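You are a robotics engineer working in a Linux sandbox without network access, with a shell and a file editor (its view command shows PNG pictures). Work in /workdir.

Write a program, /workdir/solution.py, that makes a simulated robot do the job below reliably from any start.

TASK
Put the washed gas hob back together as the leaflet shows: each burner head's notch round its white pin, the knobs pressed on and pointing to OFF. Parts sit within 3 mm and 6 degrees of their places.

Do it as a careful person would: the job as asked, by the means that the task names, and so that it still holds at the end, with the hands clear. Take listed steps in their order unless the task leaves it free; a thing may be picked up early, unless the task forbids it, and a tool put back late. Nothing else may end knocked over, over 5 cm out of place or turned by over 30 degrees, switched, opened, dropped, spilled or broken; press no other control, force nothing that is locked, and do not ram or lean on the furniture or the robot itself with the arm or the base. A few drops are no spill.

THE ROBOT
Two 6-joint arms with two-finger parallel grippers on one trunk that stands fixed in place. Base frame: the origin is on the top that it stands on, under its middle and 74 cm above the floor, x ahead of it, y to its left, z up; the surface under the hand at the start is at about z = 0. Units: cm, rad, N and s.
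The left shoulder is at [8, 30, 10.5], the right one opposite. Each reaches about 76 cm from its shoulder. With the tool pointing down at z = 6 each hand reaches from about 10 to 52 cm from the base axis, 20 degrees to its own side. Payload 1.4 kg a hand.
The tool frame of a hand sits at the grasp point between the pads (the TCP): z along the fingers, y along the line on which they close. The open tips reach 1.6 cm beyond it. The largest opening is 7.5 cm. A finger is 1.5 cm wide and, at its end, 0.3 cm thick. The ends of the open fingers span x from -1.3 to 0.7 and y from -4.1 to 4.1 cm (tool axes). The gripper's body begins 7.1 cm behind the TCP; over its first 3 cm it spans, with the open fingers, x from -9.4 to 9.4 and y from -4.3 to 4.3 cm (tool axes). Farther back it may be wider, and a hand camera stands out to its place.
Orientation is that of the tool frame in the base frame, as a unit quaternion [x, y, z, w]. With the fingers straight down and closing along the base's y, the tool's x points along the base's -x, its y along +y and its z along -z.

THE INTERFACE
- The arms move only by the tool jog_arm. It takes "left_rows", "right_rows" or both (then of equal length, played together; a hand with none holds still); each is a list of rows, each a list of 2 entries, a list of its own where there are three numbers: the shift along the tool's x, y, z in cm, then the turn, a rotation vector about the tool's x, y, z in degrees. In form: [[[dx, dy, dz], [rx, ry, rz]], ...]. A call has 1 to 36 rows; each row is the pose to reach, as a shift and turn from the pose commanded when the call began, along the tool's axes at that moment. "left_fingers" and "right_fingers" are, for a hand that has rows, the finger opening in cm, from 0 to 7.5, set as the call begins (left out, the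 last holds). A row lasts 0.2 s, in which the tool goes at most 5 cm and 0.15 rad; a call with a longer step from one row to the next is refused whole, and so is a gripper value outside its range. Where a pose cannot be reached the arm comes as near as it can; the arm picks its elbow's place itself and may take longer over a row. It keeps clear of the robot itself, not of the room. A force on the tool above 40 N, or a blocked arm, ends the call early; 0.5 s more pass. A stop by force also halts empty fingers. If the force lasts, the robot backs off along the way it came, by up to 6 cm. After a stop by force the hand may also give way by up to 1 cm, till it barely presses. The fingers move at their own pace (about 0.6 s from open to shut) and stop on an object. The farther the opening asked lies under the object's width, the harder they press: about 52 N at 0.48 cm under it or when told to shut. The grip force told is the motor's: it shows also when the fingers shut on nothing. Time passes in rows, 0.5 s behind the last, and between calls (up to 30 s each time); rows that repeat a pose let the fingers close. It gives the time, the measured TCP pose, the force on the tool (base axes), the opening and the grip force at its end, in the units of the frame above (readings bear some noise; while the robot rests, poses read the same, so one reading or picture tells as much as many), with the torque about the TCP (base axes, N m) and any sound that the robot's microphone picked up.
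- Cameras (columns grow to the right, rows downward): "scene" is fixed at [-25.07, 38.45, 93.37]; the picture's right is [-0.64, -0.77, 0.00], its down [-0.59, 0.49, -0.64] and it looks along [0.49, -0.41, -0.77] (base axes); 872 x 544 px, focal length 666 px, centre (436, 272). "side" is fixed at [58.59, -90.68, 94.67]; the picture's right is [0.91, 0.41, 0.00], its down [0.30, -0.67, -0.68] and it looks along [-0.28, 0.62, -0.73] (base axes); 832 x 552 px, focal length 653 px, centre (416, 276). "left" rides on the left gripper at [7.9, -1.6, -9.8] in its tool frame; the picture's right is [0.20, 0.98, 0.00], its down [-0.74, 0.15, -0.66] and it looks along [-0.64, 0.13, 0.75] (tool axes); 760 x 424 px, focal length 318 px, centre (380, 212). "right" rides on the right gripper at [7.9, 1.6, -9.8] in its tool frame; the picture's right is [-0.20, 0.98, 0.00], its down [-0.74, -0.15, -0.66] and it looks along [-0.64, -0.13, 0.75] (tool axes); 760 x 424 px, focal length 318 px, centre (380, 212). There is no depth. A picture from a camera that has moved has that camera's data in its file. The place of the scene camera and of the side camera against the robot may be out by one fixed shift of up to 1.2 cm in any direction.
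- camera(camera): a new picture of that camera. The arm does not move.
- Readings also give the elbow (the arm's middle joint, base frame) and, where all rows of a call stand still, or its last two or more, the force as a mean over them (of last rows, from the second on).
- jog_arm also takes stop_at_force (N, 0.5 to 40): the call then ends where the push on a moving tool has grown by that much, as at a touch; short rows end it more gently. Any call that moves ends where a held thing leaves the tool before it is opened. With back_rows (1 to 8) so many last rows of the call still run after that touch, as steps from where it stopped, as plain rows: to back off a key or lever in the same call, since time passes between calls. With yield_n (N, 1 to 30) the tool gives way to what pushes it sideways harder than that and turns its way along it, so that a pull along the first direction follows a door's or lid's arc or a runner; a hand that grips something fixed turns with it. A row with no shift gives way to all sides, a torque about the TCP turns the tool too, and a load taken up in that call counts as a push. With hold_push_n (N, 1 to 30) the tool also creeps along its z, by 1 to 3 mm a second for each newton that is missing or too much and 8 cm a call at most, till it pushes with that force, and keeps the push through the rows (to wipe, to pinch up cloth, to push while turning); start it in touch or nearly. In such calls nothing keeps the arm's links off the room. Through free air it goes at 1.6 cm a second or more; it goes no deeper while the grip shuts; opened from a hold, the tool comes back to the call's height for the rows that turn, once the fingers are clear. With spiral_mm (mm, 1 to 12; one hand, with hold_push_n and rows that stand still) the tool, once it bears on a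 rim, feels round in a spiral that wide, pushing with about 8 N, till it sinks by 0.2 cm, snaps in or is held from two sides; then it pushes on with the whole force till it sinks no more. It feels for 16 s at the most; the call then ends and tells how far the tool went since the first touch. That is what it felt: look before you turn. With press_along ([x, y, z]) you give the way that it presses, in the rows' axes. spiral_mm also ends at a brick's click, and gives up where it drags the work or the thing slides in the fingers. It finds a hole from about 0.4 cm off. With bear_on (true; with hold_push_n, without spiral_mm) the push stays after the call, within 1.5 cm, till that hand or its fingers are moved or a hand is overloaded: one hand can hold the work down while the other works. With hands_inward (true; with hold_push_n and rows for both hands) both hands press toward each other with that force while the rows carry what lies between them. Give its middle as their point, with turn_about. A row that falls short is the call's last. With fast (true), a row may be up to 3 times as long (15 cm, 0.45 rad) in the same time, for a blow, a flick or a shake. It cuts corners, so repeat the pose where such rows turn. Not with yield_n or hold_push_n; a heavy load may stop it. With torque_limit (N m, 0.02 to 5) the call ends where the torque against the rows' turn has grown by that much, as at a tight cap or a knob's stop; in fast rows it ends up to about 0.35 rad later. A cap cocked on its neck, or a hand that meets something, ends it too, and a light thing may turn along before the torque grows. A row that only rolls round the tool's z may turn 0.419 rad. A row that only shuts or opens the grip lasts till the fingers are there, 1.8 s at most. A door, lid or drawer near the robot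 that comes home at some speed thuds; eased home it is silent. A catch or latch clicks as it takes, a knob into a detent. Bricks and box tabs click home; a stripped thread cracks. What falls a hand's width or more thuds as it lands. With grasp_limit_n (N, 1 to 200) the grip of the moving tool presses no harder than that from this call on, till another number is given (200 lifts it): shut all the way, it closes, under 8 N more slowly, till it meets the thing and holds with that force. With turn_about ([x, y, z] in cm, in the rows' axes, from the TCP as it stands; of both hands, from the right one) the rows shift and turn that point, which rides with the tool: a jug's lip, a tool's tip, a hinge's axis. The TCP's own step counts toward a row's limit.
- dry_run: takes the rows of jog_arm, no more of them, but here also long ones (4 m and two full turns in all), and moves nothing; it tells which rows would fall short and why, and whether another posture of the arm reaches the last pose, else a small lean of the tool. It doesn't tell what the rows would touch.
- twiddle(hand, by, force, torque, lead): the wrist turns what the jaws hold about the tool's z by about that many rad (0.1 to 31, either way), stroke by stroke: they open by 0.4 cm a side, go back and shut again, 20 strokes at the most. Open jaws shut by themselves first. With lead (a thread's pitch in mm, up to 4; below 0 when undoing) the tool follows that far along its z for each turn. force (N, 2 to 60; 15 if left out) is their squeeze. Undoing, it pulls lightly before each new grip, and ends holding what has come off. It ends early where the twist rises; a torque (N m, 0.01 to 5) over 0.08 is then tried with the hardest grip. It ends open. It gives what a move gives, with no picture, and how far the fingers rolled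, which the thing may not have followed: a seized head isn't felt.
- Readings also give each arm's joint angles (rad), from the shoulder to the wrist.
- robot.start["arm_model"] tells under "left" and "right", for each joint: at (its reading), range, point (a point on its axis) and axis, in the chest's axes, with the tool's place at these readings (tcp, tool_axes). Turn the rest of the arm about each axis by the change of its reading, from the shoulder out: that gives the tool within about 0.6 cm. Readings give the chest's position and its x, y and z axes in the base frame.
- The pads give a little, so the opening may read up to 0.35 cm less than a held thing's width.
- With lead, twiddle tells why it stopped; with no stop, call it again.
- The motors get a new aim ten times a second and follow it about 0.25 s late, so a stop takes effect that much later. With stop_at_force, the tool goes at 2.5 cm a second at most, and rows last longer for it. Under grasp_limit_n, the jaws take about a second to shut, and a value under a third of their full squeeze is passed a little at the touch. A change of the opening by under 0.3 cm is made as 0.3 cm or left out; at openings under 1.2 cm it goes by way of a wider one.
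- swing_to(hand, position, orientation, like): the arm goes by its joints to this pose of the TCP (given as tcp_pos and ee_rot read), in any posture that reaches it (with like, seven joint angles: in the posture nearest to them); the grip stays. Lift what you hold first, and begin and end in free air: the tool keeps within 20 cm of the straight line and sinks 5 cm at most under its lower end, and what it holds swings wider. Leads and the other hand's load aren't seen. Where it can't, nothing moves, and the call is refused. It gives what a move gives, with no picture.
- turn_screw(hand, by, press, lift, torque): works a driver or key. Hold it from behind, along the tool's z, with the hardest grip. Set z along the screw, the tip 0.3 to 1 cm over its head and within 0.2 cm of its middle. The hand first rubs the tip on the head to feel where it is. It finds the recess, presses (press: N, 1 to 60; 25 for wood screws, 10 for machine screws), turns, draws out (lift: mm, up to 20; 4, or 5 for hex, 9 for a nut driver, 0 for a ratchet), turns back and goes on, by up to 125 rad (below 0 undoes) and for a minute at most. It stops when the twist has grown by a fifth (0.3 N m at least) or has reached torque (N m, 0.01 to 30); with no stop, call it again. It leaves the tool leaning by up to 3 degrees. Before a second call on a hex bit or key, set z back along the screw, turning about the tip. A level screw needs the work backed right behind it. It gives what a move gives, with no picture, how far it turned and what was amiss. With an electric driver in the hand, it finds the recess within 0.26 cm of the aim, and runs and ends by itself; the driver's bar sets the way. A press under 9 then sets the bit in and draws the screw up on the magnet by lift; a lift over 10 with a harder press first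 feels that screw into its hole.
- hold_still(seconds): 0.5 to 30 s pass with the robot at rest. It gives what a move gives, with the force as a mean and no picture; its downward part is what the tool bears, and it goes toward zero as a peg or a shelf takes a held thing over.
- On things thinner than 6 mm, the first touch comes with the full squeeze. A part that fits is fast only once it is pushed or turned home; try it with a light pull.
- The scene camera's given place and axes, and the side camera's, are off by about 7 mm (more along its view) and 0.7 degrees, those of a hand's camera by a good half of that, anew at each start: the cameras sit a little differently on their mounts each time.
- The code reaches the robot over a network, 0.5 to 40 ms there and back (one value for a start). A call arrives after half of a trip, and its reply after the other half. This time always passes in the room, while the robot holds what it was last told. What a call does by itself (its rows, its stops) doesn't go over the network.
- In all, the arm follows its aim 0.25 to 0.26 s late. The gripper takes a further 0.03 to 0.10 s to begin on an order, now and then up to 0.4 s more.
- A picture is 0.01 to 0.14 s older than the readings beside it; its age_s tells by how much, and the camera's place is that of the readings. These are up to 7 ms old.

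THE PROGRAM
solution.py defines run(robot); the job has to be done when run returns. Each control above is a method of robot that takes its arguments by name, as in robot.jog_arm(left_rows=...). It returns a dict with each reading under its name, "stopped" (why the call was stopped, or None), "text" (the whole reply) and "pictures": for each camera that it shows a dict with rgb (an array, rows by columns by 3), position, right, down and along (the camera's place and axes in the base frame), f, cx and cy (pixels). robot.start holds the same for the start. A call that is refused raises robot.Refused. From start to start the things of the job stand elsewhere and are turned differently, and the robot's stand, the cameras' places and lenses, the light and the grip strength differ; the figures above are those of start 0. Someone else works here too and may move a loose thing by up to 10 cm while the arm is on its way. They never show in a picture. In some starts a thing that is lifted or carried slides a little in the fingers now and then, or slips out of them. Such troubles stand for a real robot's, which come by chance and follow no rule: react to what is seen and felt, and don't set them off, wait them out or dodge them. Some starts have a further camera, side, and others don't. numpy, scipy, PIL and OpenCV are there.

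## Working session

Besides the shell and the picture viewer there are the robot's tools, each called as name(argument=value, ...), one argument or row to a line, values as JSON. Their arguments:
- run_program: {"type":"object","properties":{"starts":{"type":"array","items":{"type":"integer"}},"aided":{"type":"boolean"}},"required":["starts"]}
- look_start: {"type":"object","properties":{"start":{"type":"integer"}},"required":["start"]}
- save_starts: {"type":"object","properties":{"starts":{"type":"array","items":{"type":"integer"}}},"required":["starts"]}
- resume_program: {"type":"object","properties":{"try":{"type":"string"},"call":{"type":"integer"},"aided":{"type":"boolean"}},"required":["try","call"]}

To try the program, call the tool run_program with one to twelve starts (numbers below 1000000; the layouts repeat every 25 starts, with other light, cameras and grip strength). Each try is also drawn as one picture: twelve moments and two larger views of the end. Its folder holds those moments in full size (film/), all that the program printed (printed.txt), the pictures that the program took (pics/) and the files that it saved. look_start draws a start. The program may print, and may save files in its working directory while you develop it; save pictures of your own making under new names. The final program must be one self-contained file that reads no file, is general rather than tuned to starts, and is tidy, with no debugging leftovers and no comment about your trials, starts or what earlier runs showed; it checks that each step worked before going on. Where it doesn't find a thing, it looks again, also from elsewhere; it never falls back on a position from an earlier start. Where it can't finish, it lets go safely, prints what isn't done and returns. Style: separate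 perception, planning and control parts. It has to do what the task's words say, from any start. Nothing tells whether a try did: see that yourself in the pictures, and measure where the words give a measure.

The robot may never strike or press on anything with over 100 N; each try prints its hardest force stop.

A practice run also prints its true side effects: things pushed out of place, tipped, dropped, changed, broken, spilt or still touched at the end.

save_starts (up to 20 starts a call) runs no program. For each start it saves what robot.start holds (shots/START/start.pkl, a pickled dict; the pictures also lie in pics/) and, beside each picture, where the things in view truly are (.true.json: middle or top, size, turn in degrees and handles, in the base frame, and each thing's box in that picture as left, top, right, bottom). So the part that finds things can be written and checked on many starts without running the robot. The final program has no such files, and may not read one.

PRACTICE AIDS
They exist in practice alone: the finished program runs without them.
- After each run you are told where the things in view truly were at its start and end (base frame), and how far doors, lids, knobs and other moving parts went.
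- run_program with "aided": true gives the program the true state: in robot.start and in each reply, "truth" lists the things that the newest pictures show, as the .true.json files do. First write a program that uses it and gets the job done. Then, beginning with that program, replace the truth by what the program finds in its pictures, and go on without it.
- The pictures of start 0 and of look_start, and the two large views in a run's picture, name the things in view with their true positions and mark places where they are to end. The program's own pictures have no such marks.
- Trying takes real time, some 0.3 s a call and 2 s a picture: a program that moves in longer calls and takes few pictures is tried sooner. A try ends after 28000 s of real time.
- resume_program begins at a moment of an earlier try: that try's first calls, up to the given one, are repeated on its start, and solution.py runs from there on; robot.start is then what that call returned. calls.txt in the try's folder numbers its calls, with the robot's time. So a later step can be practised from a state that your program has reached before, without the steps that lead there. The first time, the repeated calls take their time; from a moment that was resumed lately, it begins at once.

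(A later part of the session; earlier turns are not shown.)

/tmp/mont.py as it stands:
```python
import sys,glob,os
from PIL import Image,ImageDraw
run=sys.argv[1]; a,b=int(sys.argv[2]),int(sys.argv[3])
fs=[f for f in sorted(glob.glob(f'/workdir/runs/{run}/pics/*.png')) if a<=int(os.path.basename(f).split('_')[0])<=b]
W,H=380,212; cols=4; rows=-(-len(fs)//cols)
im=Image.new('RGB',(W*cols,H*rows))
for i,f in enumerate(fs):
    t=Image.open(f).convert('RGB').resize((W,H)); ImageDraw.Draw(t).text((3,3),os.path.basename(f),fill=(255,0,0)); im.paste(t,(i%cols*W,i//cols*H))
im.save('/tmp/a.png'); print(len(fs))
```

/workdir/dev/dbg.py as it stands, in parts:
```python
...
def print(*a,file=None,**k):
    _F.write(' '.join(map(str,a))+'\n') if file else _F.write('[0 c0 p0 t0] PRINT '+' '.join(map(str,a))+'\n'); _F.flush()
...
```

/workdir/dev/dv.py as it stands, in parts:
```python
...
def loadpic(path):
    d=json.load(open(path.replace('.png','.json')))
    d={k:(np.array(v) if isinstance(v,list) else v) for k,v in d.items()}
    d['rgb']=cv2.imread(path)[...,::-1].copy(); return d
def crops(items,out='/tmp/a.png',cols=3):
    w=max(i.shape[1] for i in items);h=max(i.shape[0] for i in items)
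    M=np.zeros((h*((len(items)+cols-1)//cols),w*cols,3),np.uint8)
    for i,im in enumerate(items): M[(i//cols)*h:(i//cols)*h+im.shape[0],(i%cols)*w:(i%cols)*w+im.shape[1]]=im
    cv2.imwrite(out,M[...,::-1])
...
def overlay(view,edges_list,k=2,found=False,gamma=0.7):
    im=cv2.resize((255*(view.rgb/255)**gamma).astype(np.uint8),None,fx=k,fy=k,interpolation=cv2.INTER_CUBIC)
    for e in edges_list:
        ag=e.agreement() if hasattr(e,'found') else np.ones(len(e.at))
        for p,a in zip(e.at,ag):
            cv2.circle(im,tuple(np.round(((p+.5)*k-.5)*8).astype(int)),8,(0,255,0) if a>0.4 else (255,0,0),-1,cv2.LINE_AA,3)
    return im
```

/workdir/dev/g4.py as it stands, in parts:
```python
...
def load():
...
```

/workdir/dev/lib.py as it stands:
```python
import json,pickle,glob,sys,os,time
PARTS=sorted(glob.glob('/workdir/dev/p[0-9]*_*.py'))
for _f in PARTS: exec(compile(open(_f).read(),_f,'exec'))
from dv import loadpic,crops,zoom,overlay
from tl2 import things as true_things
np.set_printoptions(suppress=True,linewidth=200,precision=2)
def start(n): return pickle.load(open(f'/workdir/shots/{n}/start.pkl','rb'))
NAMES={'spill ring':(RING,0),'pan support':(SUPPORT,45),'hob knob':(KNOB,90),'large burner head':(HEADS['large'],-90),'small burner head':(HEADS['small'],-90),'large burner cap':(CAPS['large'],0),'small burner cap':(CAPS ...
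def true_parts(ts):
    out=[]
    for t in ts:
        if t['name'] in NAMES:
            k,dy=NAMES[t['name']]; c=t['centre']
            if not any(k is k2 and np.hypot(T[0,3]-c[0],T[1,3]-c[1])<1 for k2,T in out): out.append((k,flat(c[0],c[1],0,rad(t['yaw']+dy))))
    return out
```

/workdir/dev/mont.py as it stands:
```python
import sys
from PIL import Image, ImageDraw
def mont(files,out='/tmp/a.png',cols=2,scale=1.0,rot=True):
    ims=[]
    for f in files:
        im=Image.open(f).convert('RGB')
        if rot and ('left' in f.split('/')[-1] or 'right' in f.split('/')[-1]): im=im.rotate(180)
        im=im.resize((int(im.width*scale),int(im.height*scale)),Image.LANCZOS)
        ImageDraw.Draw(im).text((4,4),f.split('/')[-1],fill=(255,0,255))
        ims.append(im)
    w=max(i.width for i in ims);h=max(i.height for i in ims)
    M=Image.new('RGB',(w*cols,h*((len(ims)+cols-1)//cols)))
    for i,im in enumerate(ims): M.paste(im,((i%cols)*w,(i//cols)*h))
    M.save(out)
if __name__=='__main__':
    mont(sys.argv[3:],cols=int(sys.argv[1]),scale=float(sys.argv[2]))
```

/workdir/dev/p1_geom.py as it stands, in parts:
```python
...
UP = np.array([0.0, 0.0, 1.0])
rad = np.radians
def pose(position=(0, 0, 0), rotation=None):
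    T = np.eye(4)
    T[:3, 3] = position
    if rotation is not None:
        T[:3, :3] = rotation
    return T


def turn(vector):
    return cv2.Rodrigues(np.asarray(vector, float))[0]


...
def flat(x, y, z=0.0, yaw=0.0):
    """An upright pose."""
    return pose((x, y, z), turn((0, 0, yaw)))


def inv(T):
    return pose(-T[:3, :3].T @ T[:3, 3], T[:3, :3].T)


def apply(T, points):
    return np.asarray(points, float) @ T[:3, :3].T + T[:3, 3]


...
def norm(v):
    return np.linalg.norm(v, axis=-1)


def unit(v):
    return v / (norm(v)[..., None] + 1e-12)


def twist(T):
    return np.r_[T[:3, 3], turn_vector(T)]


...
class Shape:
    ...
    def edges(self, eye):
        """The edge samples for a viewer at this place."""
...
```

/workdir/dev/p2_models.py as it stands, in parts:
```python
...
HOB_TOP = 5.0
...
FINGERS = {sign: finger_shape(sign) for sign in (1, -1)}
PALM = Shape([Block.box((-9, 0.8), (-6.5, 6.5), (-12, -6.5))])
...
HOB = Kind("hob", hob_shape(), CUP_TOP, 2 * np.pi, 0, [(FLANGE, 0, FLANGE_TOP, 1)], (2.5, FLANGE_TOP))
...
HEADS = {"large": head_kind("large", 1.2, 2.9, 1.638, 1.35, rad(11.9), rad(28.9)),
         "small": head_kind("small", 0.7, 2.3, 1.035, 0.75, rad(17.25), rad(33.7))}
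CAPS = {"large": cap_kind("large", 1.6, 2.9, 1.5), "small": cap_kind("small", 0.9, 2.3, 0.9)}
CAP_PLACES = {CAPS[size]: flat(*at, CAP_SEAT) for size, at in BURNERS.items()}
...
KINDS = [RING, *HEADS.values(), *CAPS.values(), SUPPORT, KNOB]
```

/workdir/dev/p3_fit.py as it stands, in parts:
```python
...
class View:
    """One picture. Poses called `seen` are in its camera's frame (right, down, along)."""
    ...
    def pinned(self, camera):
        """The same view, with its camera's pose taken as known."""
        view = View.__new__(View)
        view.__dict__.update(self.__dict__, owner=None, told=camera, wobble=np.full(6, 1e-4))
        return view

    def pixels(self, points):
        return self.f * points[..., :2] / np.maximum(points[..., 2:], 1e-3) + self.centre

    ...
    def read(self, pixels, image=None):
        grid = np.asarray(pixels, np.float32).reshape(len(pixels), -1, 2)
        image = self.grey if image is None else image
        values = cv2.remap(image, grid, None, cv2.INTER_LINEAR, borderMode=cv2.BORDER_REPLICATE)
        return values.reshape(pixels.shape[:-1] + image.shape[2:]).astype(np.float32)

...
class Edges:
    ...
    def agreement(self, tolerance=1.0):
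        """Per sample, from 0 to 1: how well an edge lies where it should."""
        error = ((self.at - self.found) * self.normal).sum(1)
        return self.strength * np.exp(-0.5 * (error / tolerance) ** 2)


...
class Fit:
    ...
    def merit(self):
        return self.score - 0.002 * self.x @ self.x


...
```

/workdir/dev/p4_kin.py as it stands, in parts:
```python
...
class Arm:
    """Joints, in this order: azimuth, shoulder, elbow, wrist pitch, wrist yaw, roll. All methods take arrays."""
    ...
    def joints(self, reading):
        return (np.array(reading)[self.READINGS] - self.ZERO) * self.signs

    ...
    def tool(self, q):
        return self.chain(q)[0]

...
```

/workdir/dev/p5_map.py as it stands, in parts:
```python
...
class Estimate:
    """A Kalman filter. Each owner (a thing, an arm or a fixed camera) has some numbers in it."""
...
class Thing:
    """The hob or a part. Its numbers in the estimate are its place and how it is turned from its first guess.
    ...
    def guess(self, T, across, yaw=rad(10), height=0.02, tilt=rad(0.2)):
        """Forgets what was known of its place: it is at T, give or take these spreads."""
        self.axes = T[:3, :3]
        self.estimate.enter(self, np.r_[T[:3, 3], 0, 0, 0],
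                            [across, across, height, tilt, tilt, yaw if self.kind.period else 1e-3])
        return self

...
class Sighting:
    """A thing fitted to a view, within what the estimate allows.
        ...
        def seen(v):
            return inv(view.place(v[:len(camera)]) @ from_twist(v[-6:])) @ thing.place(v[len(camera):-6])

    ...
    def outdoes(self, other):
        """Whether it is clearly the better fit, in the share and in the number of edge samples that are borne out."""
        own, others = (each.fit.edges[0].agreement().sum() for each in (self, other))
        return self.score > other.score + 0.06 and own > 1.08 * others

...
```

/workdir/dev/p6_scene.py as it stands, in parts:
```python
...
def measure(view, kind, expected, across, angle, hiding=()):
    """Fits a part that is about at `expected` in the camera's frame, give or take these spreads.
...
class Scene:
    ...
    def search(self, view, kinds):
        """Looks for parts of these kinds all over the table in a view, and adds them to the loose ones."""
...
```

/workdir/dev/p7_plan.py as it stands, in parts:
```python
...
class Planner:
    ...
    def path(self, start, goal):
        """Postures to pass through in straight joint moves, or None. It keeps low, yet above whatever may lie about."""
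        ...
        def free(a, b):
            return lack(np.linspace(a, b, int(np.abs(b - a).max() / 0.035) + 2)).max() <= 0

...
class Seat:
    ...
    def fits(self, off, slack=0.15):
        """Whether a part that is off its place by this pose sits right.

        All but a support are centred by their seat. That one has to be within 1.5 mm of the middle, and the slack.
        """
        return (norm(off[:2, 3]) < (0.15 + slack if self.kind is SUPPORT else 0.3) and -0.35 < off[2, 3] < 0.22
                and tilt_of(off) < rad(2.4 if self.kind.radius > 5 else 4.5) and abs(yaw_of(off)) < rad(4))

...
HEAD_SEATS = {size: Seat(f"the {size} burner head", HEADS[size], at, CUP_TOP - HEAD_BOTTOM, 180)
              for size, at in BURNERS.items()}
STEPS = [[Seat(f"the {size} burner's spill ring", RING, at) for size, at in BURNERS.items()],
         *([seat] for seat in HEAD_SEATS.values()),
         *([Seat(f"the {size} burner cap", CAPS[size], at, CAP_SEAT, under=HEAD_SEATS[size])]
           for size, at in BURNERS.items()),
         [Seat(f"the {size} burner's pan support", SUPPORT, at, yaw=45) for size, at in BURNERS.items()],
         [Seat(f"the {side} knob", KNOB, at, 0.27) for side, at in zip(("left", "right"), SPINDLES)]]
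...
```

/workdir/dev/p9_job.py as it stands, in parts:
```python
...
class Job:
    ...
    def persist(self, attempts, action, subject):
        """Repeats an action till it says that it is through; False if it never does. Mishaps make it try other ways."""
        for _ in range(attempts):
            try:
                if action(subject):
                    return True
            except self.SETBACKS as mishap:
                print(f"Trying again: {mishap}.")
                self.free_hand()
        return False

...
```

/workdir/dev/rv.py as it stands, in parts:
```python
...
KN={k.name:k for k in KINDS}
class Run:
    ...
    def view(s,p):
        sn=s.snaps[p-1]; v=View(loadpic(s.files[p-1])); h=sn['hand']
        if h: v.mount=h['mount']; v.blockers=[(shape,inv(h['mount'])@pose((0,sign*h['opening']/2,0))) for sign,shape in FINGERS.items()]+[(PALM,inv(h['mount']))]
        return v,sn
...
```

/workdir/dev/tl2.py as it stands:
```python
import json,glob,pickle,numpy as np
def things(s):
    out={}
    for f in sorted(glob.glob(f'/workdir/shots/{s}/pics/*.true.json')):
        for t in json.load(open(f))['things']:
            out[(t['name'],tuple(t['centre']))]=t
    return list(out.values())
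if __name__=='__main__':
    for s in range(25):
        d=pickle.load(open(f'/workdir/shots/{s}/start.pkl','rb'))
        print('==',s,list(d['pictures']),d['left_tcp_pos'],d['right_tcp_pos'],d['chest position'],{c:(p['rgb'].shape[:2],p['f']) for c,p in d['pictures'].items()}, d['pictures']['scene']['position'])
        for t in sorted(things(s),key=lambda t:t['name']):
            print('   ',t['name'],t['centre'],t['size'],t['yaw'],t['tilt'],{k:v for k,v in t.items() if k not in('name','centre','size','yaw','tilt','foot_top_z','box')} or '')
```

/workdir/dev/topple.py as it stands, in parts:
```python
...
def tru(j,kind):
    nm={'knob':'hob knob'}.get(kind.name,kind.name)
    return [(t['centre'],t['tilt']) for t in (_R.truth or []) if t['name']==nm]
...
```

```bash
cd /workdir/dev; cat > s70.py <<'EOF'
from lib import *
def hand_view(f,opening):
    pic=loadpic(f); v=View(pic); side=os.path.basename(f).split('_')[1][:-4]
    st=start(0); nominal=Arm(st,side); mount=inv(nominal.tool(nominal.joints(st[side+'_joint angles'])))@View(st['pictures'][side]).told
    v.mount=mount
    v.blockers=[(shape,inv(mount)@pose((0,sign*opening/2,0))) for sign,shape in FINGERS.items()]+[(PALM,inv(mount))]
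    return v
def placed_upto(n):
    seats=[s for step in STEPS for s in step][:n]; return [(s.kind.shape,s.pose) for s in seats]
def fit_hob(v,T,placed,hid=()):
    v.wobble=np.r_[[1.0]*3,[rad(3)]*3]; hob=Thing(Estimate(),HOB).guess(T,0.1,rad(.2))
    return Sighting(v,hob,placed)
if __name__=='__main__':
  ims=[]
  for run,hobT,size,n,pics in (('035_start157',flat(38.4,-26,HOB_TOP),'small',5,[(258,6.6),(261,7.5),(264,7.5),(268,7.5),(272,7.5),(276,7.5),(279,7.5),(282,7.5),(285,7.5)]),):
    for p,o in pics:
        v=hand_view(glob.glob(f'/workdir/runs/{run}/pics/{p}_*.png')[0],o); placed=placed_upto(n)
        h=fit_hob(v,hobT,placed); kind=CAPS[size]; exp=h.seen@CAP_PLACES[kind]
        hiding=[(HOB.shape,h.seen)]+[(s,h.seen@T) for s,T in placed]
        snug=measure(v,kind,exp,0.08,rad(1.2),hiding); free=measure(v,kind,exp,0.4,rad(6),hiding)
        def d(s): t=twist(inv(exp)@s.seen); return 'sc %.2f mer %.2f n %d shown %.2f off %s %s'%(s.score,s.merit(),s.fit.count,s.shown,t[:3],np.degrees(t[3:]))
        print(p,'hob %.2f'%h.score,'res %.0f'%snug.resolution,'| snug',d(snug),'| free',d(free),free.outdoes(snug))
        im=overlay(v,snug.fit.edges,4,gamma=.6); c=(v.pixels(exp[:3,3])*4).astype(int); im=np.pad(im,((250,250),(250,250),(0,0)))
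        ims.append(im[c[1]+50:c[1]+490,c[0]+30:c[0]+470])
  crops(ims,cols=3)
EOF
./py s70.py; sed -n '/def crops/,/^def /p' dv.py
```

```text
258 hob 0.55 res 20 | snug sc 0.61 mer 0.61 n 87 shown 1.00 off [ 0.07  0.02 -0.  ] [0.21 0.35 0.  ] | free sc 0.70 mer 0.70 n 86 shown 1.00 off [-0.06  0.05  0.7 ] [-2.41 -6.09  0.  ] True
261 hob 0.59 res 16 | snug sc 0.62 mer 0.62 n 88 shown 1.00 off [ 0.05  0.05 -0.02] [-0.12  0.4   0.  ] | free sc 0.70 mer 0.70 n 87 shown 1.00 off [-0.12  0.09  0.57] [-0.89 -5.43  0.  ] True
264 hob 0.60 res 16 | snug sc 0.59 mer 0.59 n 88 shown 1.00 off [ 0.05  0.05 -0.  ] [-0.08  0.39  0.  ] | free sc 0.69 mer 0.69 n 87 shown 1.00 off [-0.09  0.07  0.54] [-1.   -5.35  0.  ] True
268 hob 0.67 res 18 | snug sc 0.52 mer 0.52 n 84 shown 1.00 off [ 0.07 -0.03  0.01] [ 0.54 -0.51 -0.  ] | free sc 0.56 mer 0.56 n 79 shown 1.00 off [ 0.04 -0.02 -0.48] [ 9.31 -5.35 -0.  ] False
272 hob 0.67 res 16 | snug sc 0.46 mer 0.46 n 82 shown 1.00 off [ 0.08  0.03 -0.02] [0.01 0.44 0.  ] | free sc 0.56 mer 0.56 n 78 shown 1.00 off [ 0.03 -0.07 -0.6 ] [-2.43  3.77  0.  ] True
276 hob 0.62 res 15 | snug sc 0.61 mer 0.31 n 86 shown 0.98 off [0.1  0.03 0.03] [-0.32  1.55  0.  ] | free sc 0.61 mer 0.31 n 86 shown 0.98 off [0.   0.05 0.41] [-0.56 -2.46  0.  ] False
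279 hob 0.55 res 16 | snug sc 0.58 mer 0.58 n 88 shown 1.00 off [ 0.05 -0.    0.01] [-0.32 -0.1   0.  ] | free sc 0.68 mer 0.68 n 88 shown 1.00 off [-0.11  0.15  0.54] [-3.36 -3.14  0.  ] True
282 hob 0.61 res 17 | snug sc 0.59 mer 0.59 n 79 shown 1.00 off [ 0.05 -0.01  0.02] [ 0.1   0.18 -0.  ] | free sc 0.60 mer 0.60 n 80 shown 1.00 off [ 0.05 -0.02  0.14] [-0.3  0.3  0. ] False
285 hob 0.56 res 22 | snug sc 0.70 mer 0.70 n 75 shown 1.00 off [ 0.05 -0.    0.1 ] [ 0.3   0.05 -0.  ] | free sc 0.71 mer 0.71 n 77 shown 1.00 off [ 0.03 -0.03  0.18] [-0.44  1.11  0.  ] False
def crops(items,out='/tmp/a.png',cols=3):
    w=max(i.shape[1] for i in items);h=max(i.shape[0] for i in items)
    M=np.zeros((h*((len(items)+cols-1)//cols),w*cols,3),np.uint8)
    for i,im in enumerate(items): M[(i//cols)*h:(i//cols)*h+im.shape[0],(i%cols)*w:(i%cols)*w+im.shape[1]]=im
    cv2.imwrite(out,M[...,::-1])
def zoom(rgb,u,v,r,k=4,gamma=1.0,rot=True):
```

View /tmp/a.png

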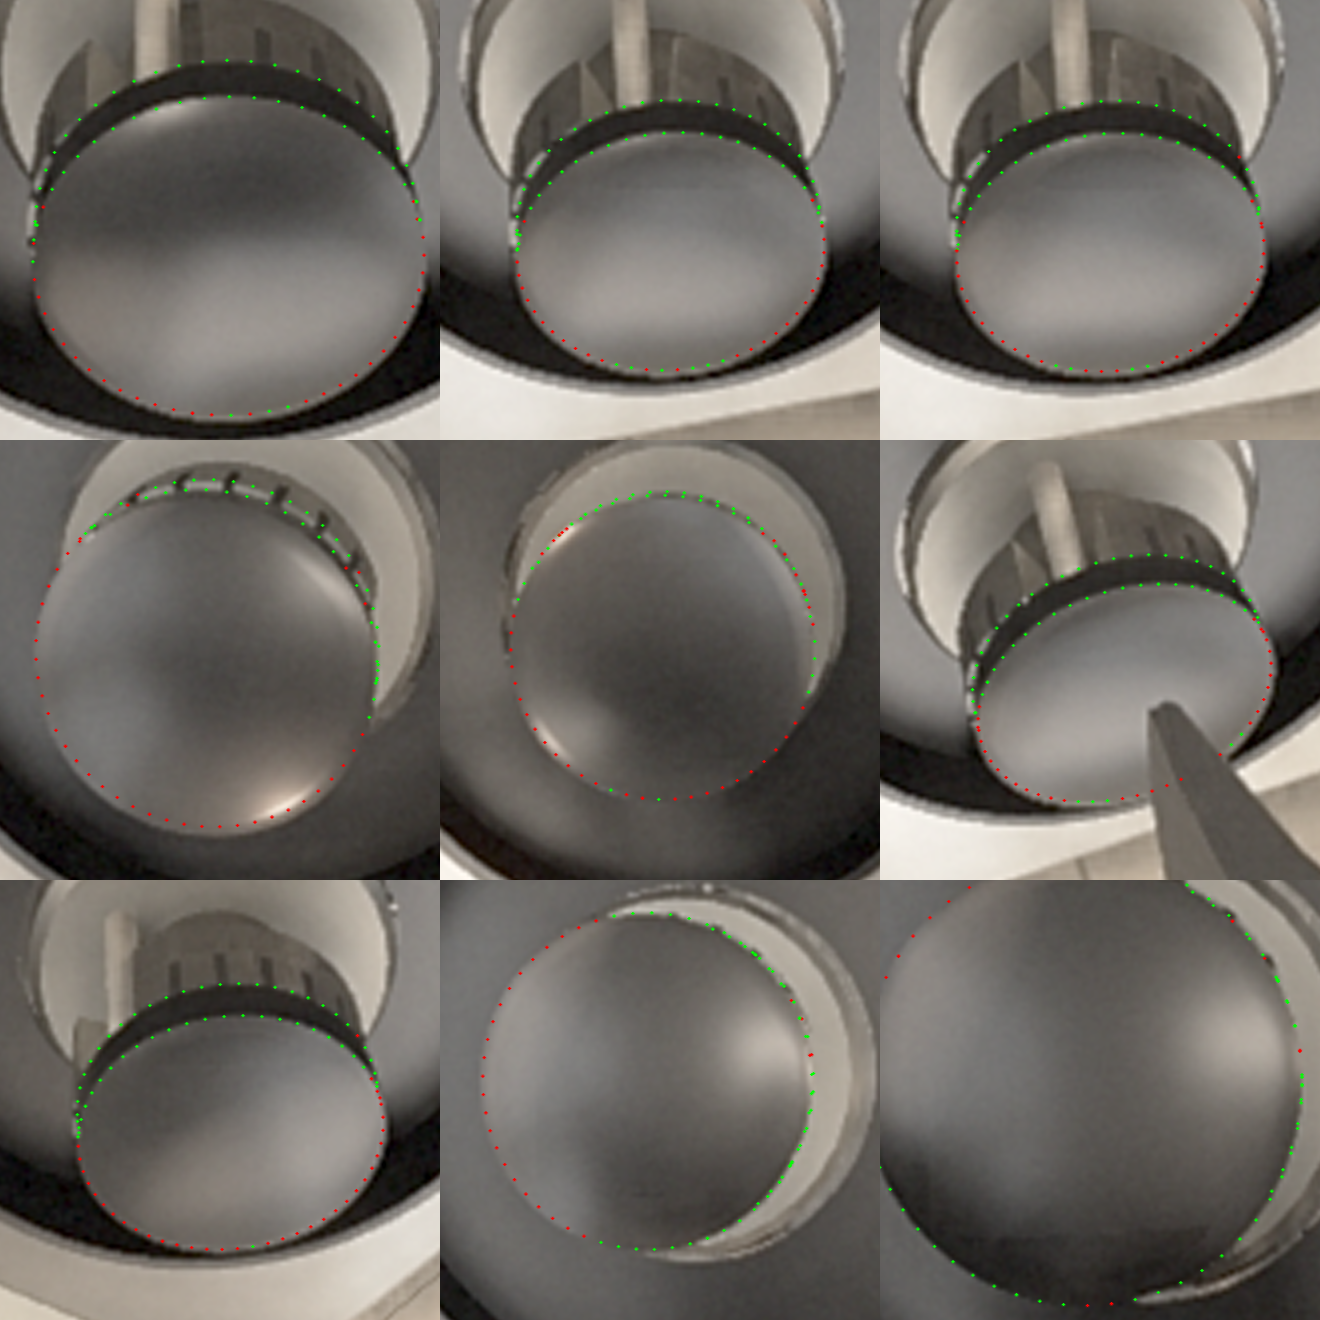

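```bash
cd /workdir; ls runs | wc -l; ls runs/*/log.pkl | wc -l; grep -h "doesn't sit right" runs/0[2-3]*/trace.txt runs/03[05]*/printed.txt | grep -v PRINT | sed 's/.*confirm //; s/Trying again: //' | sort | uniq -c; grep -l "cap doesn't sit right" runs/0*/trace.txt runs/*/printed.txt | tr '\n' ' '; cat dev/s25.py | head -40; cat dev/skew.py | head -20; df -h /workdir | tail -1
```

```text
149
119
      1 the large burner cap doesn't sit right
      1 the large burner cap doesn't sit right.
      7 the large burner's pan support doesn't sit right
      4 the large burner's pan support doesn't sit right.
      6 the large burner's spill ring doesn't sit right
      1 the small burner cap doesn't sit right.
      6 the small burner head doesn't sit right
      8 the small burner's pan support doesn't sit right
runs/016_start4/trace.txt runs/026_start60/trace.txt runs/016_start4/printed.txt runs/035_start157/printed.txt runs/035_start160/printed.txt from rv import *
import re
# replays every first close look of some batches
for d in sorted(sum((glob.glob(f'/workdir/runs/{b}_*') for b in sys.argv[1].split(',')),[])):
    name=os.path.basename(d); out=''
    for l in open(d+'/trace.txt'):
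        m=re.match(r'\[\d+ c\d+ p(\d+).*?\]\s+watch (.*) sc (\S+) n .* dbt (\S+) \((\S+) (\S+)',l)
        if not m: continue
        kind=KN[m[2]]; j,v=restore(name,int(m[1])); sc=j.scene; at=np.array([m[5],m[6]],float)
        part=min(sc.parts(kind),key=lambda q:norm(q.pose[:2,3]-at))
        if part.examined: continue
        s=sc.sight_part(v,part)
        if s is None or s.score<float(m[3])-0.03 or norm(s.pose[:2,3]-at)>0.2: print(name,m[1],kind.name,m[3],s and (s.score,s.pose[:3,3],at))
        else: out+=' %s%.2f'%(kind.family[0],s.tone().mean())
    print(name,out,flush=True)
# dev only: makes the first measure of each head's turn wrong, so that the head is turned away and then back
_st=Scene.sight_turn; _done=set()
def _skewed(s,view,kind,place):
    r=_st(s,view,kind,place)
    if r is not None and kind not in _done: _done.add(kind); r+=rad(6 if 'large' in kind.name else -6)
    return r
Scene.sight_turn=_skewed
/dev/vda        252G   11G   71G  14% /
```

```bash
cd /workdir/dev; sed -n '/^class Kind/,/^def /p' p2_models.py | head -50; sed -n '/^def cap_kind/,/^HOB/p' p2_models.py; sed -n '/^class Shape/,/def circle/p' p1_geom.py; head -12 p1_geom.py | cut -c1-140; grep -n "^import\|^from" p1_geom.py
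```

```text
class Kind:
    """A kind of thing. `period` is the turn after which it is the same again (0 if it is round).

    `circles` are what it is first spotted by: (radius, z of the near half, z of the far half, bright side).
    `face` is a circle (radius, z) on its top, where its colour is read.
    `topples` are the tilts, in degrees, at which it may come to lie after a fall.
    """

    def __init__(self, name, shape, height, period, weight, circles, face, topples=()):
        self.name, self.family, self.shape, self.weight = name, name.split()[-1], shape, weight
        self.radius, self.height, self.period, self.circles, self.face = circles[0][0], height, period, circles, face
        self.topples, self.waist = topples, np.mean(circles[0][1:3]) * UP

    def lying(self, R):
        """The pose in which it is turned by R and touches the ground, with its waist above the origin."""
        return pose((*-(R @ self.waist)[:2], -(self.shape.samples[:, :3] @ R[2]).min()), R)


def head_kind(size, weight, radius, recess, *details):
def cap_kind(size, weight, radius, spigot):
    return Kind(size + " burner cap", cap_shape(radius, spigot), 1.5, 0, weight,
                [(radius, CAP_BOTTOM - 0.2, CAP_RIM, 1)], (radius - 0.6, CAP_RIM), (90, 180))


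FINGERS = {sign: finger_shape(sign) for sign in (1, -1)}
PALM = Shape([Block.box((-9, 0.8), (-6.5, 6.5), (-12, -6.5))])
MAST = Shape([Tube(5.0, 0, 5), Rod((0, 0, 5), (-1, 0, 10), 3.6), Rod((-1, 0, 8), (-16, 0, 57), 2.2),
              Rod((-16, 0, 57), (-15, 0, 70), 2.4), Rod((-13, -4, 69), (-13, 4, 69), 4.8)])
BACKDROP = Shape([leaflet_room((-150, 150))])
NEIGHBOURS = Shape([leaflet_room((64, 150)), leaflet_room((-150, -63)), Block.box((-17, 36), (80, 150), (-5, 15))])
WALL = Shape([Block.box((WALL_AT, 60), (-150, 150), (-5, 90)), Block.box((WALL_AT - 2.3, 60), (-150, 150), (9, 13))])
LEAFLET = leaflet_shape()
HOB = Kind("hob", hob_shape(), CUP_TOP, 2 * np.pi, 0, [(FLANGE, 0, FLANGE_TOP, 1)], (2.5, FLANGE_TOP))
class Shape:
    """A rigid thing: the solids it is made of and samples of the edges that show in a picture.

    Each sample has a point, a tangent, a direction towards its brighter side (or zero) and a tag.
    """

    def __init__(self, solids=(), dark=False):
        self.dark = dark
        self.solids, self.limbs, self.tags = list(solids), [], []
        self.samples = np.zeros((0, 10))

    def _tag(self, tag):
        if tag not in self.tags:
            self.tags.append(tag)
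        return self.tags.index(tag)

    def numbers(self, tags):
        return [i for i, tag in enumerate(self.tags) if tag in tags]

    def _add(self, points, tangents, bright, tag):
        rows = np.c_[points, tangents, bright, np.full(len(points), self._tag(tag))]
        self.samples = np.r_[self.samples, rows]

    def circle(self, radius, z, count, at=(0, 0), bright=0, tag="outline", gap=0.0):
"""Puts a washed gas hob back together: spill rings, burner heads, caps, pan supports and knobs, in that order.

Perception  fits edge models of the hob and its parts to the pictures. One joint estimate holds where the things
            are and how the cameras and the arms err; every look improves it.
Planning    rates ways to hold a part, at its place on the table and at its seat, and finds free paths.
Control     drives an arm's soft joints: long moves, fine moves, bearing down and pressing.
The job     fetches each part, lines it up by the hand's camera, works it in, lets go and sees that it sits right.
            After a mishap it frees the hand, looks again and tries another way.
"""
import contextlib
import copy
import functools
10:import contextlib
11:import copy
12:import functools
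13:import itertools
15:import cv2
16:import numpy as np
17:from scipy.linalg import block_diag
18:from scipy.sparse.csgraph import dijkstra
19:from scipy.spatial import ConvexHull
20:from scipy.spatial.transform import Rotation
```

```bash
cd /workdir/dev; cat > s71.py <<'EOF'
# collects views of seated caps (and of bare heads) with the hob fitted
from rv import *
from s70 import hand_view,placed_upto,fit_hob
import re
data=[]
for d in sorted(glob.glob('/workdir/runs/0[123]*')):
    name=os.path.basename(d)
    if not os.path.exists(d+'/log.pkl') or int(name[:3])<14: continue
    L=open(d+'/trace.txt').read().split('\n'); want=[]; last=[]
    for l in L:
        m=re.match(r'\[\d+ c\d+ p(\d+).*?\]\s+(inspect|CONFIRMED|MISHAP in confirm) ?(.*)',l)
        if not m: continue
        if m[2]=='inspect': last.append(int(m[1])); continue
        k=re.search(r'(large|small) burner (cap|head)',m[3])
        if k: want+=[(p,k[1],k[2],m[2]) for p in last]
        last=[]
    if not want: continue
    try: r=Run(name)
    except Exception as e: print(name,e); continue
    for p,size,what,res in want:
        v,sn=r.view(p); v=v.pinned(sn['camera']); v.wobble=np.r_[[0.3]*3,[rad(.7)]*3]
        placed=[(KN[n].shape,T) for n,T in sn['placed']]
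        if what=='head': placed.append((HEADS[size].shape,HEAD_SEATS[size].pose))
        hid=[(CAPS[size].shape,inv(sn['camera'])@sn['hob']@CAP_PLACES[CAPS[size]])] if what=='cap' else []
        h=Sighting(v,Thing(Estimate(),HOB).guess(sn['hob'],0.1,rad(.2)),placed,hiding=hid)
        data.append(dict(name=name,p=p,file=r.files[p-1],size=size,what=what,res=res,seen=h.seen,hs=h.score,mount=sn['hand']['mount'],opening=sn['hand']['opening'],placed=[(next(k.name for k in KINDS if k.shape is s),T) for s,T in placed]))
for p,o in [(258,6.6),(261,7.5),(264,7.5),(268,7.5),(272,7.5),(276,7.5),(279,7.5),(282,7.5),(285,7.5)]:
    f=glob.glob(f'/workdir/runs/035_start157/pics/{p}_*.png')[0]; v=hand_view(f,o); placed=placed_upto(5); h=fit_hob(v,flat(38.4,-26,HOB_TOP),placed)
    data.append(dict(name='035_start157',p=p,file=f,size='small',what='cap',res='x',seen=h.seen,hs=h.score,mount=v.mount,opening=o,placed=[(next(k.name for k in KINDS if k.shape is s),T) for s,T in placed]))
pickle.dump(data,open('caps.pkl','wb')); print(len(data),sum(d['what']=='cap' for d in data))
EOF
time ./py s71.py; python3 /tmp/mont.py 035_start160 170 240
```

```text
338 171
20
real	5m35.911s
user	5m32.338s
sys	0m1.935s
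```

View /tmp/a.png

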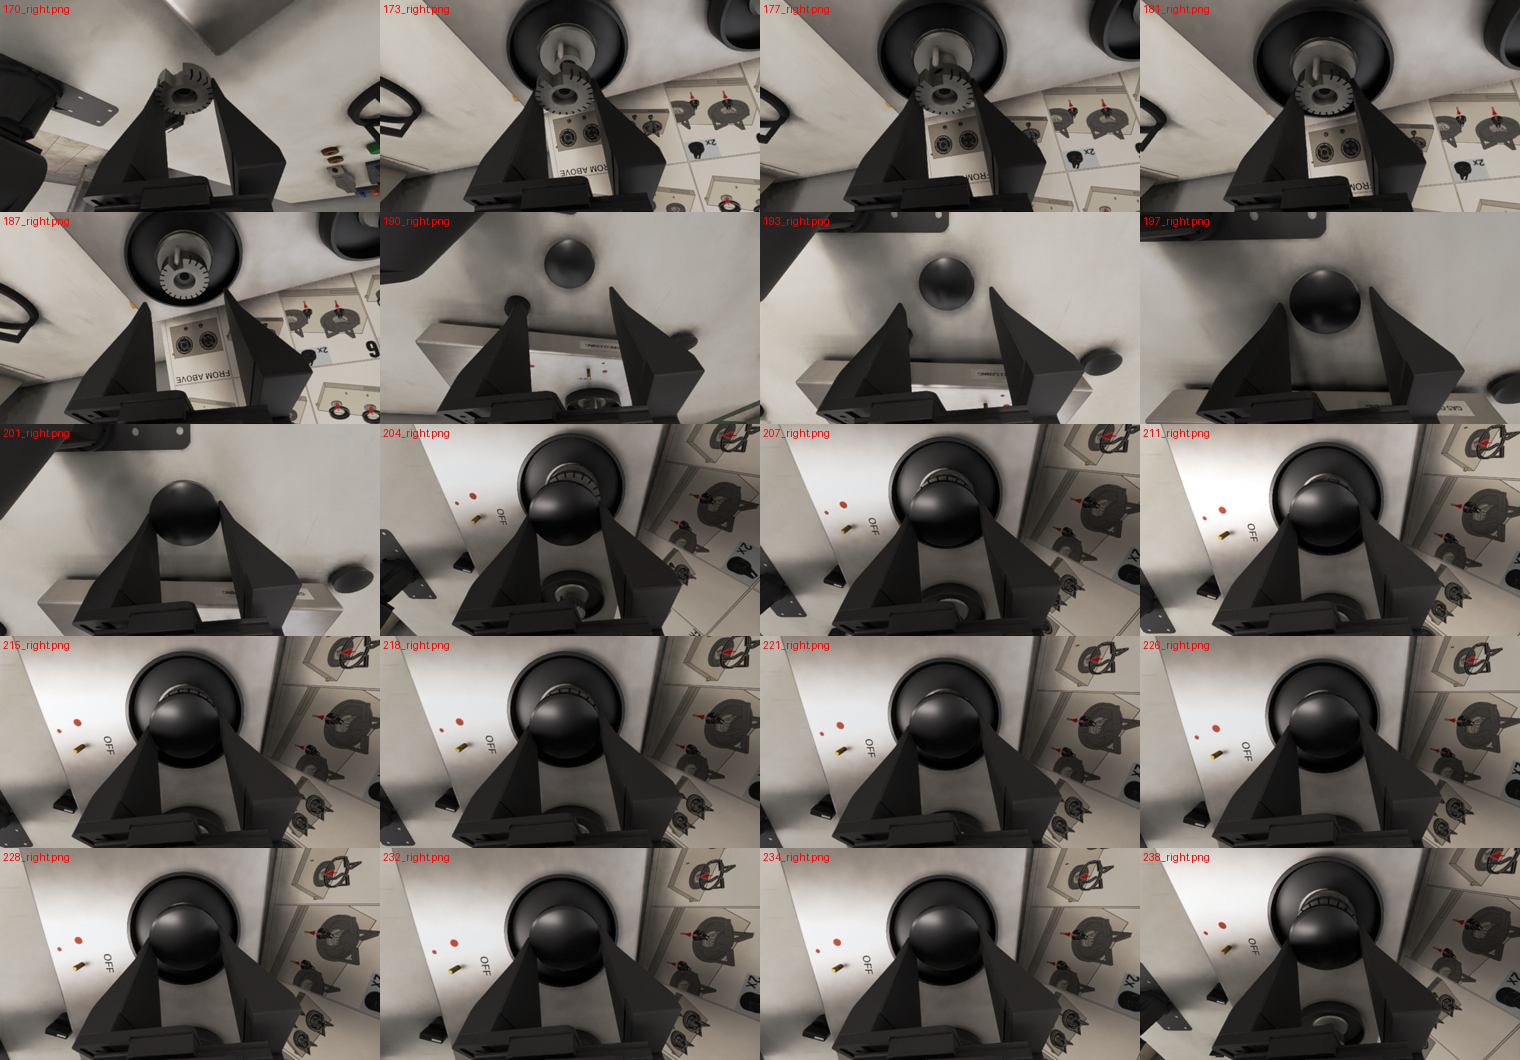

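```bash
cd /workdir/dev; cat > s72.py <<'EOF'
from rv import *
data=pickle.load(open('caps.pkl','rb'))
def pale(kind):
    k=copy.copy(kind); k.shape=copy.copy(kind.shape); k.shape.dark=False; return k
def view_of(d):
    v=View(loadpic(d['file'])); v.mount=d['mount']
    v.blockers=[(shape,inv(v.mount)@pose((0,sign*d['opening']/2,0))) for sign,shape in FINGERS.items()]+[(PALM,inv(v.mount))]
    return v
if __name__=='__main__':
  out=[]; part=int(sys.argv[1]); rng=np.random.default_rng(part)
  for d in data[part::2]:
    v=view_of(d); kind=CAPS[d['size']]; exp=d['seen']@CAP_PLACES[kind]
    hiding=[(HOB.shape,d['seen'])]+[(KN[n].shape,d['seen']@T) for n,T in d['placed']]
    row=dict(d,elev=np.degrees(np.arcsin(unit(inv(exp)[:3,3])[2])))
    a=rng.uniform(0,2*np.pi); along=turn((0,0,a))[:,0]
    mis=pose(0.35*along+0.3*UP,turn(np.cross(UP,along)*rad(-9)))
    for nm,k in (('dark',kind),('pale',pale(kind))):
        for case,E in (('',exp),('mis',exp@inv(mis))):
            if case and d['what']!='cap': continue
            ss=[measure(v,k,E,0.08,rad(1.2),hiding),measure(v,k,E,0.4,rad(6),hiding)]
            row[nm+case]=[dict(score=s.score,merit=s.merit(),off=inv(E)@s.seen,sum=s.fit.edges[0].agreement().sum(),n=s.fit.count) for s in ss]
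    out.append(row)
  pickle.dump(out,open(f'caps_out{part}.pkl','wb'))
EOF
(./py s72.py 0 & ./py s72.py 1; wait); cat > s73.py <<'EOF'
from rv import *
R=pickle.load(open('caps_out0.pkl','rb'))+pickle.load(open('caps_out1.pkl','rb'))
seat=STEPS[3][0]
def pick(ss): return ss[1] if ss[1]['score']>ss[0]['score']+0.06 and ss[1]['sum']>1.08*ss[0]['sum'] else ss[0]
q=lambda a: np.quantile(a,(0,.02,.1,.5,.9,.98,1))
for nm in ('dark','pale'):
    pos=[r for r in R if r['what']=='cap' and r['hs']>0.4]; neg=[r for r in R if r['what']=='head']
    print(nm,'pos',len(pos),'snug score',q([r[nm][0]['score'] for r in pos]),'merit',q([pick(r[nm])['merit'] for r in pos]))
    print('   neg score',q([pick(r[nm])['score'] for r in neg]),'merit',q([pick(r[nm])['merit'] for r in neg]))
    bad=[r for r in pos if not(pick(r[nm])['score']>0.4 and seat.fits(pick(r[nm])['off']))]
    print('   rejected',len(bad),[(r['name'],r['p'],int(r['elev']),round(r[nm][0]['score'],2),round(r[nm][1]['score'],2)) for r in bad])
    acc=[r for r in pos if pick(r[nm+'mis'])['score']>0.4 and seat.fits(pick(r[nm+'mis'])['off'])]
    print('   misseats accepted',len(acc),'score',q([pick(r[nm+'mis'])['score'] for r in acc]))
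print(q([r['elev'] for r in pos]))
EOF
./py s73.py
```

```text
dark pos 171 snug score [0.35 0.45 0.56 0.69 0.77 0.82 0.86] merit [0.31 0.52 0.59 0.7  0.77 0.82 0.86]
   neg score [0.34 0.41 0.5  0.59 0.67 0.72 0.75] merit [0.04 0.11 0.2  0.29 0.39 0.59 0.69]
   rejected 18 [('017_start9', 163, 55, np.float64(0.63), np.float64(0.7)), ('025_start32', 78, 48, np.float64(0.52), np.float64(0.6)), ('025_start37', 102, 61, np.float64(0.51), np.float64(0.58)), ('026_start60', 58, 70, np.float64(0.41), np.float64(0.52)), ('028_start86', 79, 71, np.float64(0.45), np.float64(0.6)), ('029_start82', 63, 56, np.float64(0.65), np.float64(0.71)), ('035_start157', 261, 49, np.float64(0.62), np.float64(0.7)), ('017_start4', 63, 79, np.float64(0.38), np.float64(0.43)), ('019_start23', 56, 55, np.float64(0.6), np.float64(0.68)), ('023_start43', 72, 65, np.float64(0.47), np.float64(0.63)), ('025_start32', 77, 52, np.float64(0.57), np.float64(0.66)), ('026_start60', 59, 77, np.float64(0.48), np.float64(0.56)), ('029_start56', 72, 70, np.float64(0.46), np.float64(0.52)), ('032_start143', 73, 52, np.float64(0.61), np.float64(0.67)), ('035_start157', 258, 53, np.float64(0.61), np.float64(0.7)), ('035_start157', 264, 49, np.float64(0.59), np.float64(0.69)), ('035_start157', 272, 78, np.float64(0.46), np.float64(0.56)), ('035_start157', 279, 48, np.float64(0.58), np.float64(0.68))]
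   misseats accepted 33 score [0.43 0.45 0.48 0.6  0.66 0.68 0.7 ]
pale pos 171 snug score [0.66 0.74 0.79 0.86 0.91 0.92 0.94] merit [0.56 0.74 0.79 0.86 0.91 0.92 0.94]
   neg score [0.55 0.66 0.69 0.73 0.78 0.81 0.87] merit [0.25 0.36 0.39 0.43 0.48 0.51 0.57]
   rejected 0 []
   misseats accepted 2 score [0.7  0.7  0.71 0.73 0.76 0.77 0.77]
[32.53 35.56 41.45 49.5  58.36 79.9  83.17]
```

```bash
cd /workdir/dev; cat > s74.py <<'EOF'
# held and seated dark parts: dark against pale model, error from the truth
from rv import *
from s72 import pale
import re
def true_hob(n):
    n%=25
    if n in (9,16): return None
    dx,dy={5:(0,-5),7:(0,-5),19:(0,-5),14:(-5,-5),23:(-5,-5),11:(0,60),17:(0,60),18:(0,60),4:(-5,55),22:(-5,55)}.get(n,(0,0))
    return flat(38.4+dx,-21+dy,HOB_TOP)
MID={'cap':0.75,'support':None,'ring':None,'knob':None}
if __name__=='__main__':
  part=int(sys.argv[1]); out=[]
  dirs=[d for d in sorted(glob.glob('/workdir/runs/0[23]*')) if os.path.exists(d+'/log.pkl') and 25<=int(os.path.basename(d)[:3])<=32]
  for d in dirs[part::2]:
    name=os.path.basename(d); H=true_hob(int(name.split('start')[1]))
    if H is None: continue
    r=Run(name); seatname=None
    for l in open(d+'/trace.txt'):
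        m=re.match(r'\[\d+ c\d+ p(\d+).*?\]\s+(insert|gauge|inspect) (.*)',l)
        if not m: continue
        if m[2]=='insert': seat=next(s for st in STEPS for s in st if s.name==m[3].strip()); continue
        kind=seat.kind; p=int(m[1])
        if not kind.shape.dark or (kind.family in('ring','knob') and p%3) or (kind.family=='support' and m[2]=='gauge' and p%2): continue
        v,sn=r.view(p)
        if not sn['truth']: continue
        h=sn['hand']; v=v.pinned(sn['camera']); v.wobble=np.r_[[0.3]*3,[rad(.7)]*3]; W=inv(sn['camera'])
        placed=[(KN[n].shape,T) for n,T in sn['placed']]
        nm={'knob':'hob knob'}.get(kind.name,kind.name); S=H@seat.pose
        ts=[t for t in sn['truth'] if t['name']==nm and norm(np.subtract(t['centre'][:2],S[:2,3]))<3]
        if not ts: continue
        t=ts[0]
        if m[2]=='gauge':
            if not h['load']: continue
            E=inv(h['mount'])@h['held']
        else: E=None; place=seat.pose
        hb=Sighting(v,Thing(Estimate(),HOB).guess(sn['hob'],0.1,rad(.2)),placed,hiding=[(kind.shape,E if E is not None else W@sn['hob']@place)])
        if hb.score<0.45: continue
        hiding=[(HOB.shape,hb.seen)]+[(s,hb.seen@T) for s,T in placed]; row=dict(name=name,p=p,kind=kind.family,what=m[2],truth=t,hs=hb.score,z=t['centre'][2]-S[2,3])
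        for nm,k in (('dark',kind),('pale',pale(kind))):
            if E is None: ss=[measure(v,k,hb.seen@place,a,rad(b),hiding) for a,b in((0.08,1.2),(0.4,6))]
            else: ss=[measure(v,k,E,a,rad(b),hiding) for a,b in((0.15,2.5),(0.4,4))]
            row[nm]=[dict(score=s.score,T=H@inv(hb.seen)@s.seen,sum=s.fit.edges[0].agreement().sum()) for s in ss]
        row['elev']=np.degrees(np.arcsin(unit(inv(ss[0].seen)[:3,3])[2])); out.append(row)
    pickle.dump(out,open(f'dark_out{part}.pkl','wb'))
EOF
(./py s74.py 0 > /tmp/o0 2>&1 & ./py s74.py 1 > /tmp/o1 2>&1; wait); tail -3 /tmp/o0 /tmp/o1
```

```text
Still running in the background as job /tmp/bash_jobs.1000/9baab635ca64 (pid 10217).
```

```bash
cd /workdir/dev; cat /tmp/o0 /tmp/o1 | tail; cat > s75.py <<'EOF'
from rv import *
R=pickle.load(open('dark_out0.pkl','rb'))+pickle.load(open('dark_out1.pkl','rb'))
print(len(R),len({r['name'] for r in R}))
q=lambda a: np.quantile(a,(0,.02,.1,.5,.9,.98,1))
def pick(ss,what):
    wide=ss[1]['score']>ss[0]['score']+0.06 and ss[1]['sum']>1.08*ss[0]['sum']
    return ss[1] if wide and (what=='inspect' or ss[0]['score']<0.65) else ss[0]
HZ={'cap':0.75,'support':3.1,'ring':0.9,'knob':1.5}
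for fam in HZ:
  for what in ('gauge','inspect'):
    rows=[r for r in R if r['kind']==fam and r['what']==what]
    for nm in ('dark','pale'):
        ss=[pick(r[nm],what) for r in rows]
        e=np.array([apply(s['T'],HZ[fam]*UP)-r['truth']['centre'] for s,r in zip(ss,rows)]); e[:,2]-=np.median(e[:,2])
        print(fam,what,nm,len(rows),'score',q([s['score'] for s in ss])[:4],'xy',q(norm(e[:,:2]))[3:],'z',q(e[:,2])[[0,1,2,4,5,6]])
EOF
./py s75.py
```

```text
755 29
cap gauge dark 215 score [0.6  0.62 0.65 0.86] xy [0.09 0.16 0.26 1.36] z [-0.17 -0.13 -0.07  0.08  0.35  0.71]
cap gauge pale 215 score [0.56 0.6  0.73 0.82] xy [0.08 0.16 0.23 1.4 ] z [-0.23 -0.14 -0.07  0.07  0.29  0.69]
cap inspect dark 60 score [0.52 0.52 0.58 0.69] xy [0.11 0.17 0.22 0.34] z [-0.57 -0.54 -0.08  0.08  0.38  0.41]
cap inspect pale 60 score [0.72 0.74 0.79 0.86] xy [0.08 0.14 0.16 0.18] z [-0.08 -0.07 -0.05  0.03  0.06  0.08]
support gauge dark 224 score [0.65 0.66 0.68 0.74] xy [0.09 0.16 0.23 0.26] z [-0.27 -0.1  -0.06  0.07  0.12  0.18]
support gauge pale 224 score [0.69 0.72 0.74 0.8 ] xy [0.08 0.15 0.22 0.26] z [-0.26 -0.1  -0.06  0.08  0.12  0.19]
support inspect dark 69 score [0.66 0.68 0.71 0.76] xy [0.08 0.14 0.2  0.47] z [-0.28 -0.13 -0.07  0.05  0.06  0.07]
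support inspect pale 69 score [0.76 0.76 0.78 0.83] xy [0.08 0.14 0.2  0.49] z [-0.27 -0.12 -0.07  0.06  0.07  0.08]
ring gauge dark 72 score [0.52 0.56 0.58 0.69] xy [0.06 0.11 0.15 0.19] z [-0.07 -0.06 -0.05  0.05  0.08  0.12]
ring gauge pale 72 score [0.63 0.65 0.71 0.77] xy [0.06 0.11 0.16 0.19] z [-0.1  -0.07 -0.05  0.05  0.1   0.13]
ring inspect dark 21 score [0.64 0.64 0.64 0.71] xy [0.04 0.07 0.07 0.08] z [-0.04 -0.04 -0.03  0.02  0.07  0.09]
ring inspect pale 21 score [0.67 0.69 0.72 0.79] xy [0.04 0.07 0.08 0.08] z [-0.05 -0.04 -0.03  0.02  0.07  0.09]
knob gauge dark 77 score [0.69 0.7  0.77 0.85] xy [0.04 0.08 0.1  0.12] z [-0.11 -0.09 -0.06  0.06  0.09  0.1 ]
knob gauge pale 77 score [0.67 0.69 0.73 0.76] xy [0.05 0.08 0.12 0.14] z [-0.11 -0.09 -0.06  0.07  0.09  0.1 ]
knob inspect dark 17 score [0.83 0.84 0.86 0.89] xy [0.04 0.06 0.07 0.07] z [-0.05 -0.04 -0.03  0.02  0.03  0.03]
knob inspect pale 17 score [0.74 0.75 0.77 0.8 ] xy [0.04 0.06 0.07 0.07] z [-0.06 -0.05 -0.04  0.02  0.02  0.02]
```

```bash
cd /workdir/dev; cat >> s75.py <<'EOF'
rows=[r for r in R if r['kind']=='cap' and r['what']=='gauge']
for r in rows:
    es=[apply(pick(r[nm],'gauge')['T'],0.75*UP)-r['truth']['centre'] for nm in('dark','pale')]
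    if max(norm(e) for e in es)>0.27: print(r['name'],r['p'],'el %.0f hs %.2f z %.1f tilt %s'%(r['elev'],r['hs'],r['z'],r['truth']['tilt']),*['%s %.2f %.2f'%(e,r[nm][0]['score'],r[nm][1]['score']) for e,nm in zip(es,('dark','pale'))])
EOF
./py s75.py | tail -n +18; ps aux | grep s74 | head -3
```

```text
025_start35 61 el 48 hs 0.70 z 1.8 tilt 23 [ 0.35 -0.19  0.51] 0.60 0.60 [0.05 0.25 0.33] 0.46 0.56
025_start35 64 el 41 hs 0.69 z 1.4 tilt 22 [0.05 0.25 0.3 ] 0.56 0.64 [0.06 0.26 0.31] 0.37 0.59
025_start35 69 el 36 hs 0.70 z 0.9 tilt 1 [ 0.59 -1.04  0.71] 0.79 0.79 [ 0.57 -1.28  0.7 ] 0.52 0.59
025_start35 70 el 38 hs 0.67 z 1.4 tilt 23 [0.04 0.22 0.35] 0.56 0.63 [0.05 0.21 0.34] 0.30 0.58
025_start35 73 el 46 hs 0.68 z 1.8 tilt 24 [0.08 0.21 0.29] 0.56 0.64 [0.09 0.21 0.29] 0.45 0.57
025_start35 74 el 61 hs 0.74 z 1.1 tilt 9 [0.05 0.16 0.38] 0.72 0.72 [0.06 0.16 0.22] 0.72 0.82
025_start35 75 el 61 hs 0.74 z 1.3 tilt 9 [0.21 0.11 0.34] 0.77 0.71 [0.07 0.09 0.2 ] 0.77 0.85
025_start35 76 el 62 hs 0.76 z 1.3 tilt 7 [0.24 0.09 0.34] 0.76 0.75 [0.12 0.07 0.16] 0.75 0.74
025_start35 77 el 62 hs 0.68 z 1.1 tilt 7 [0.17 0.04 0.28] 0.63 0.63 [0.08 0.08 0.18] 0.73 0.79
026_start38 84 el 23 hs 0.66 z 0.8 tilt 0 [ 0.27 -0.01 -0.09] 0.80 0.80 [ 0.22  0.01 -0.01] 0.76 0.76
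026_start40 99 el 75 hs 0.78 z 1.9 tilt 11 [-0.12 -0.11 -0.03] 0.64 0.67 [-0.12 -0.13 -0.22] 0.75 0.76
026_start40 100 el 75 hs 0.82 z 1.9 tilt 12 [-0.15 -0.19 -0.18] 0.63 0.70 [-0.13 -0.18 -0.06] 0.75 0.75
026_start40 103 el 78 hs 0.77 z 1.2 tilt 11 [ 0.04 -0.35 -0.16] 0.61 0.60 [ 0.03 -0.27 -0.07] 0.74 0.75
025_start36 67 el 40 hs 0.61 z 0.9 tilt 1 [-1.04  0.87  0.64] 0.74 0.78 [ 0.   -0.12  0.38] 0.46 0.63
agent    10470  0.0  0.0   4320  2644 ?        S    07:04   0:00 grep s74
```

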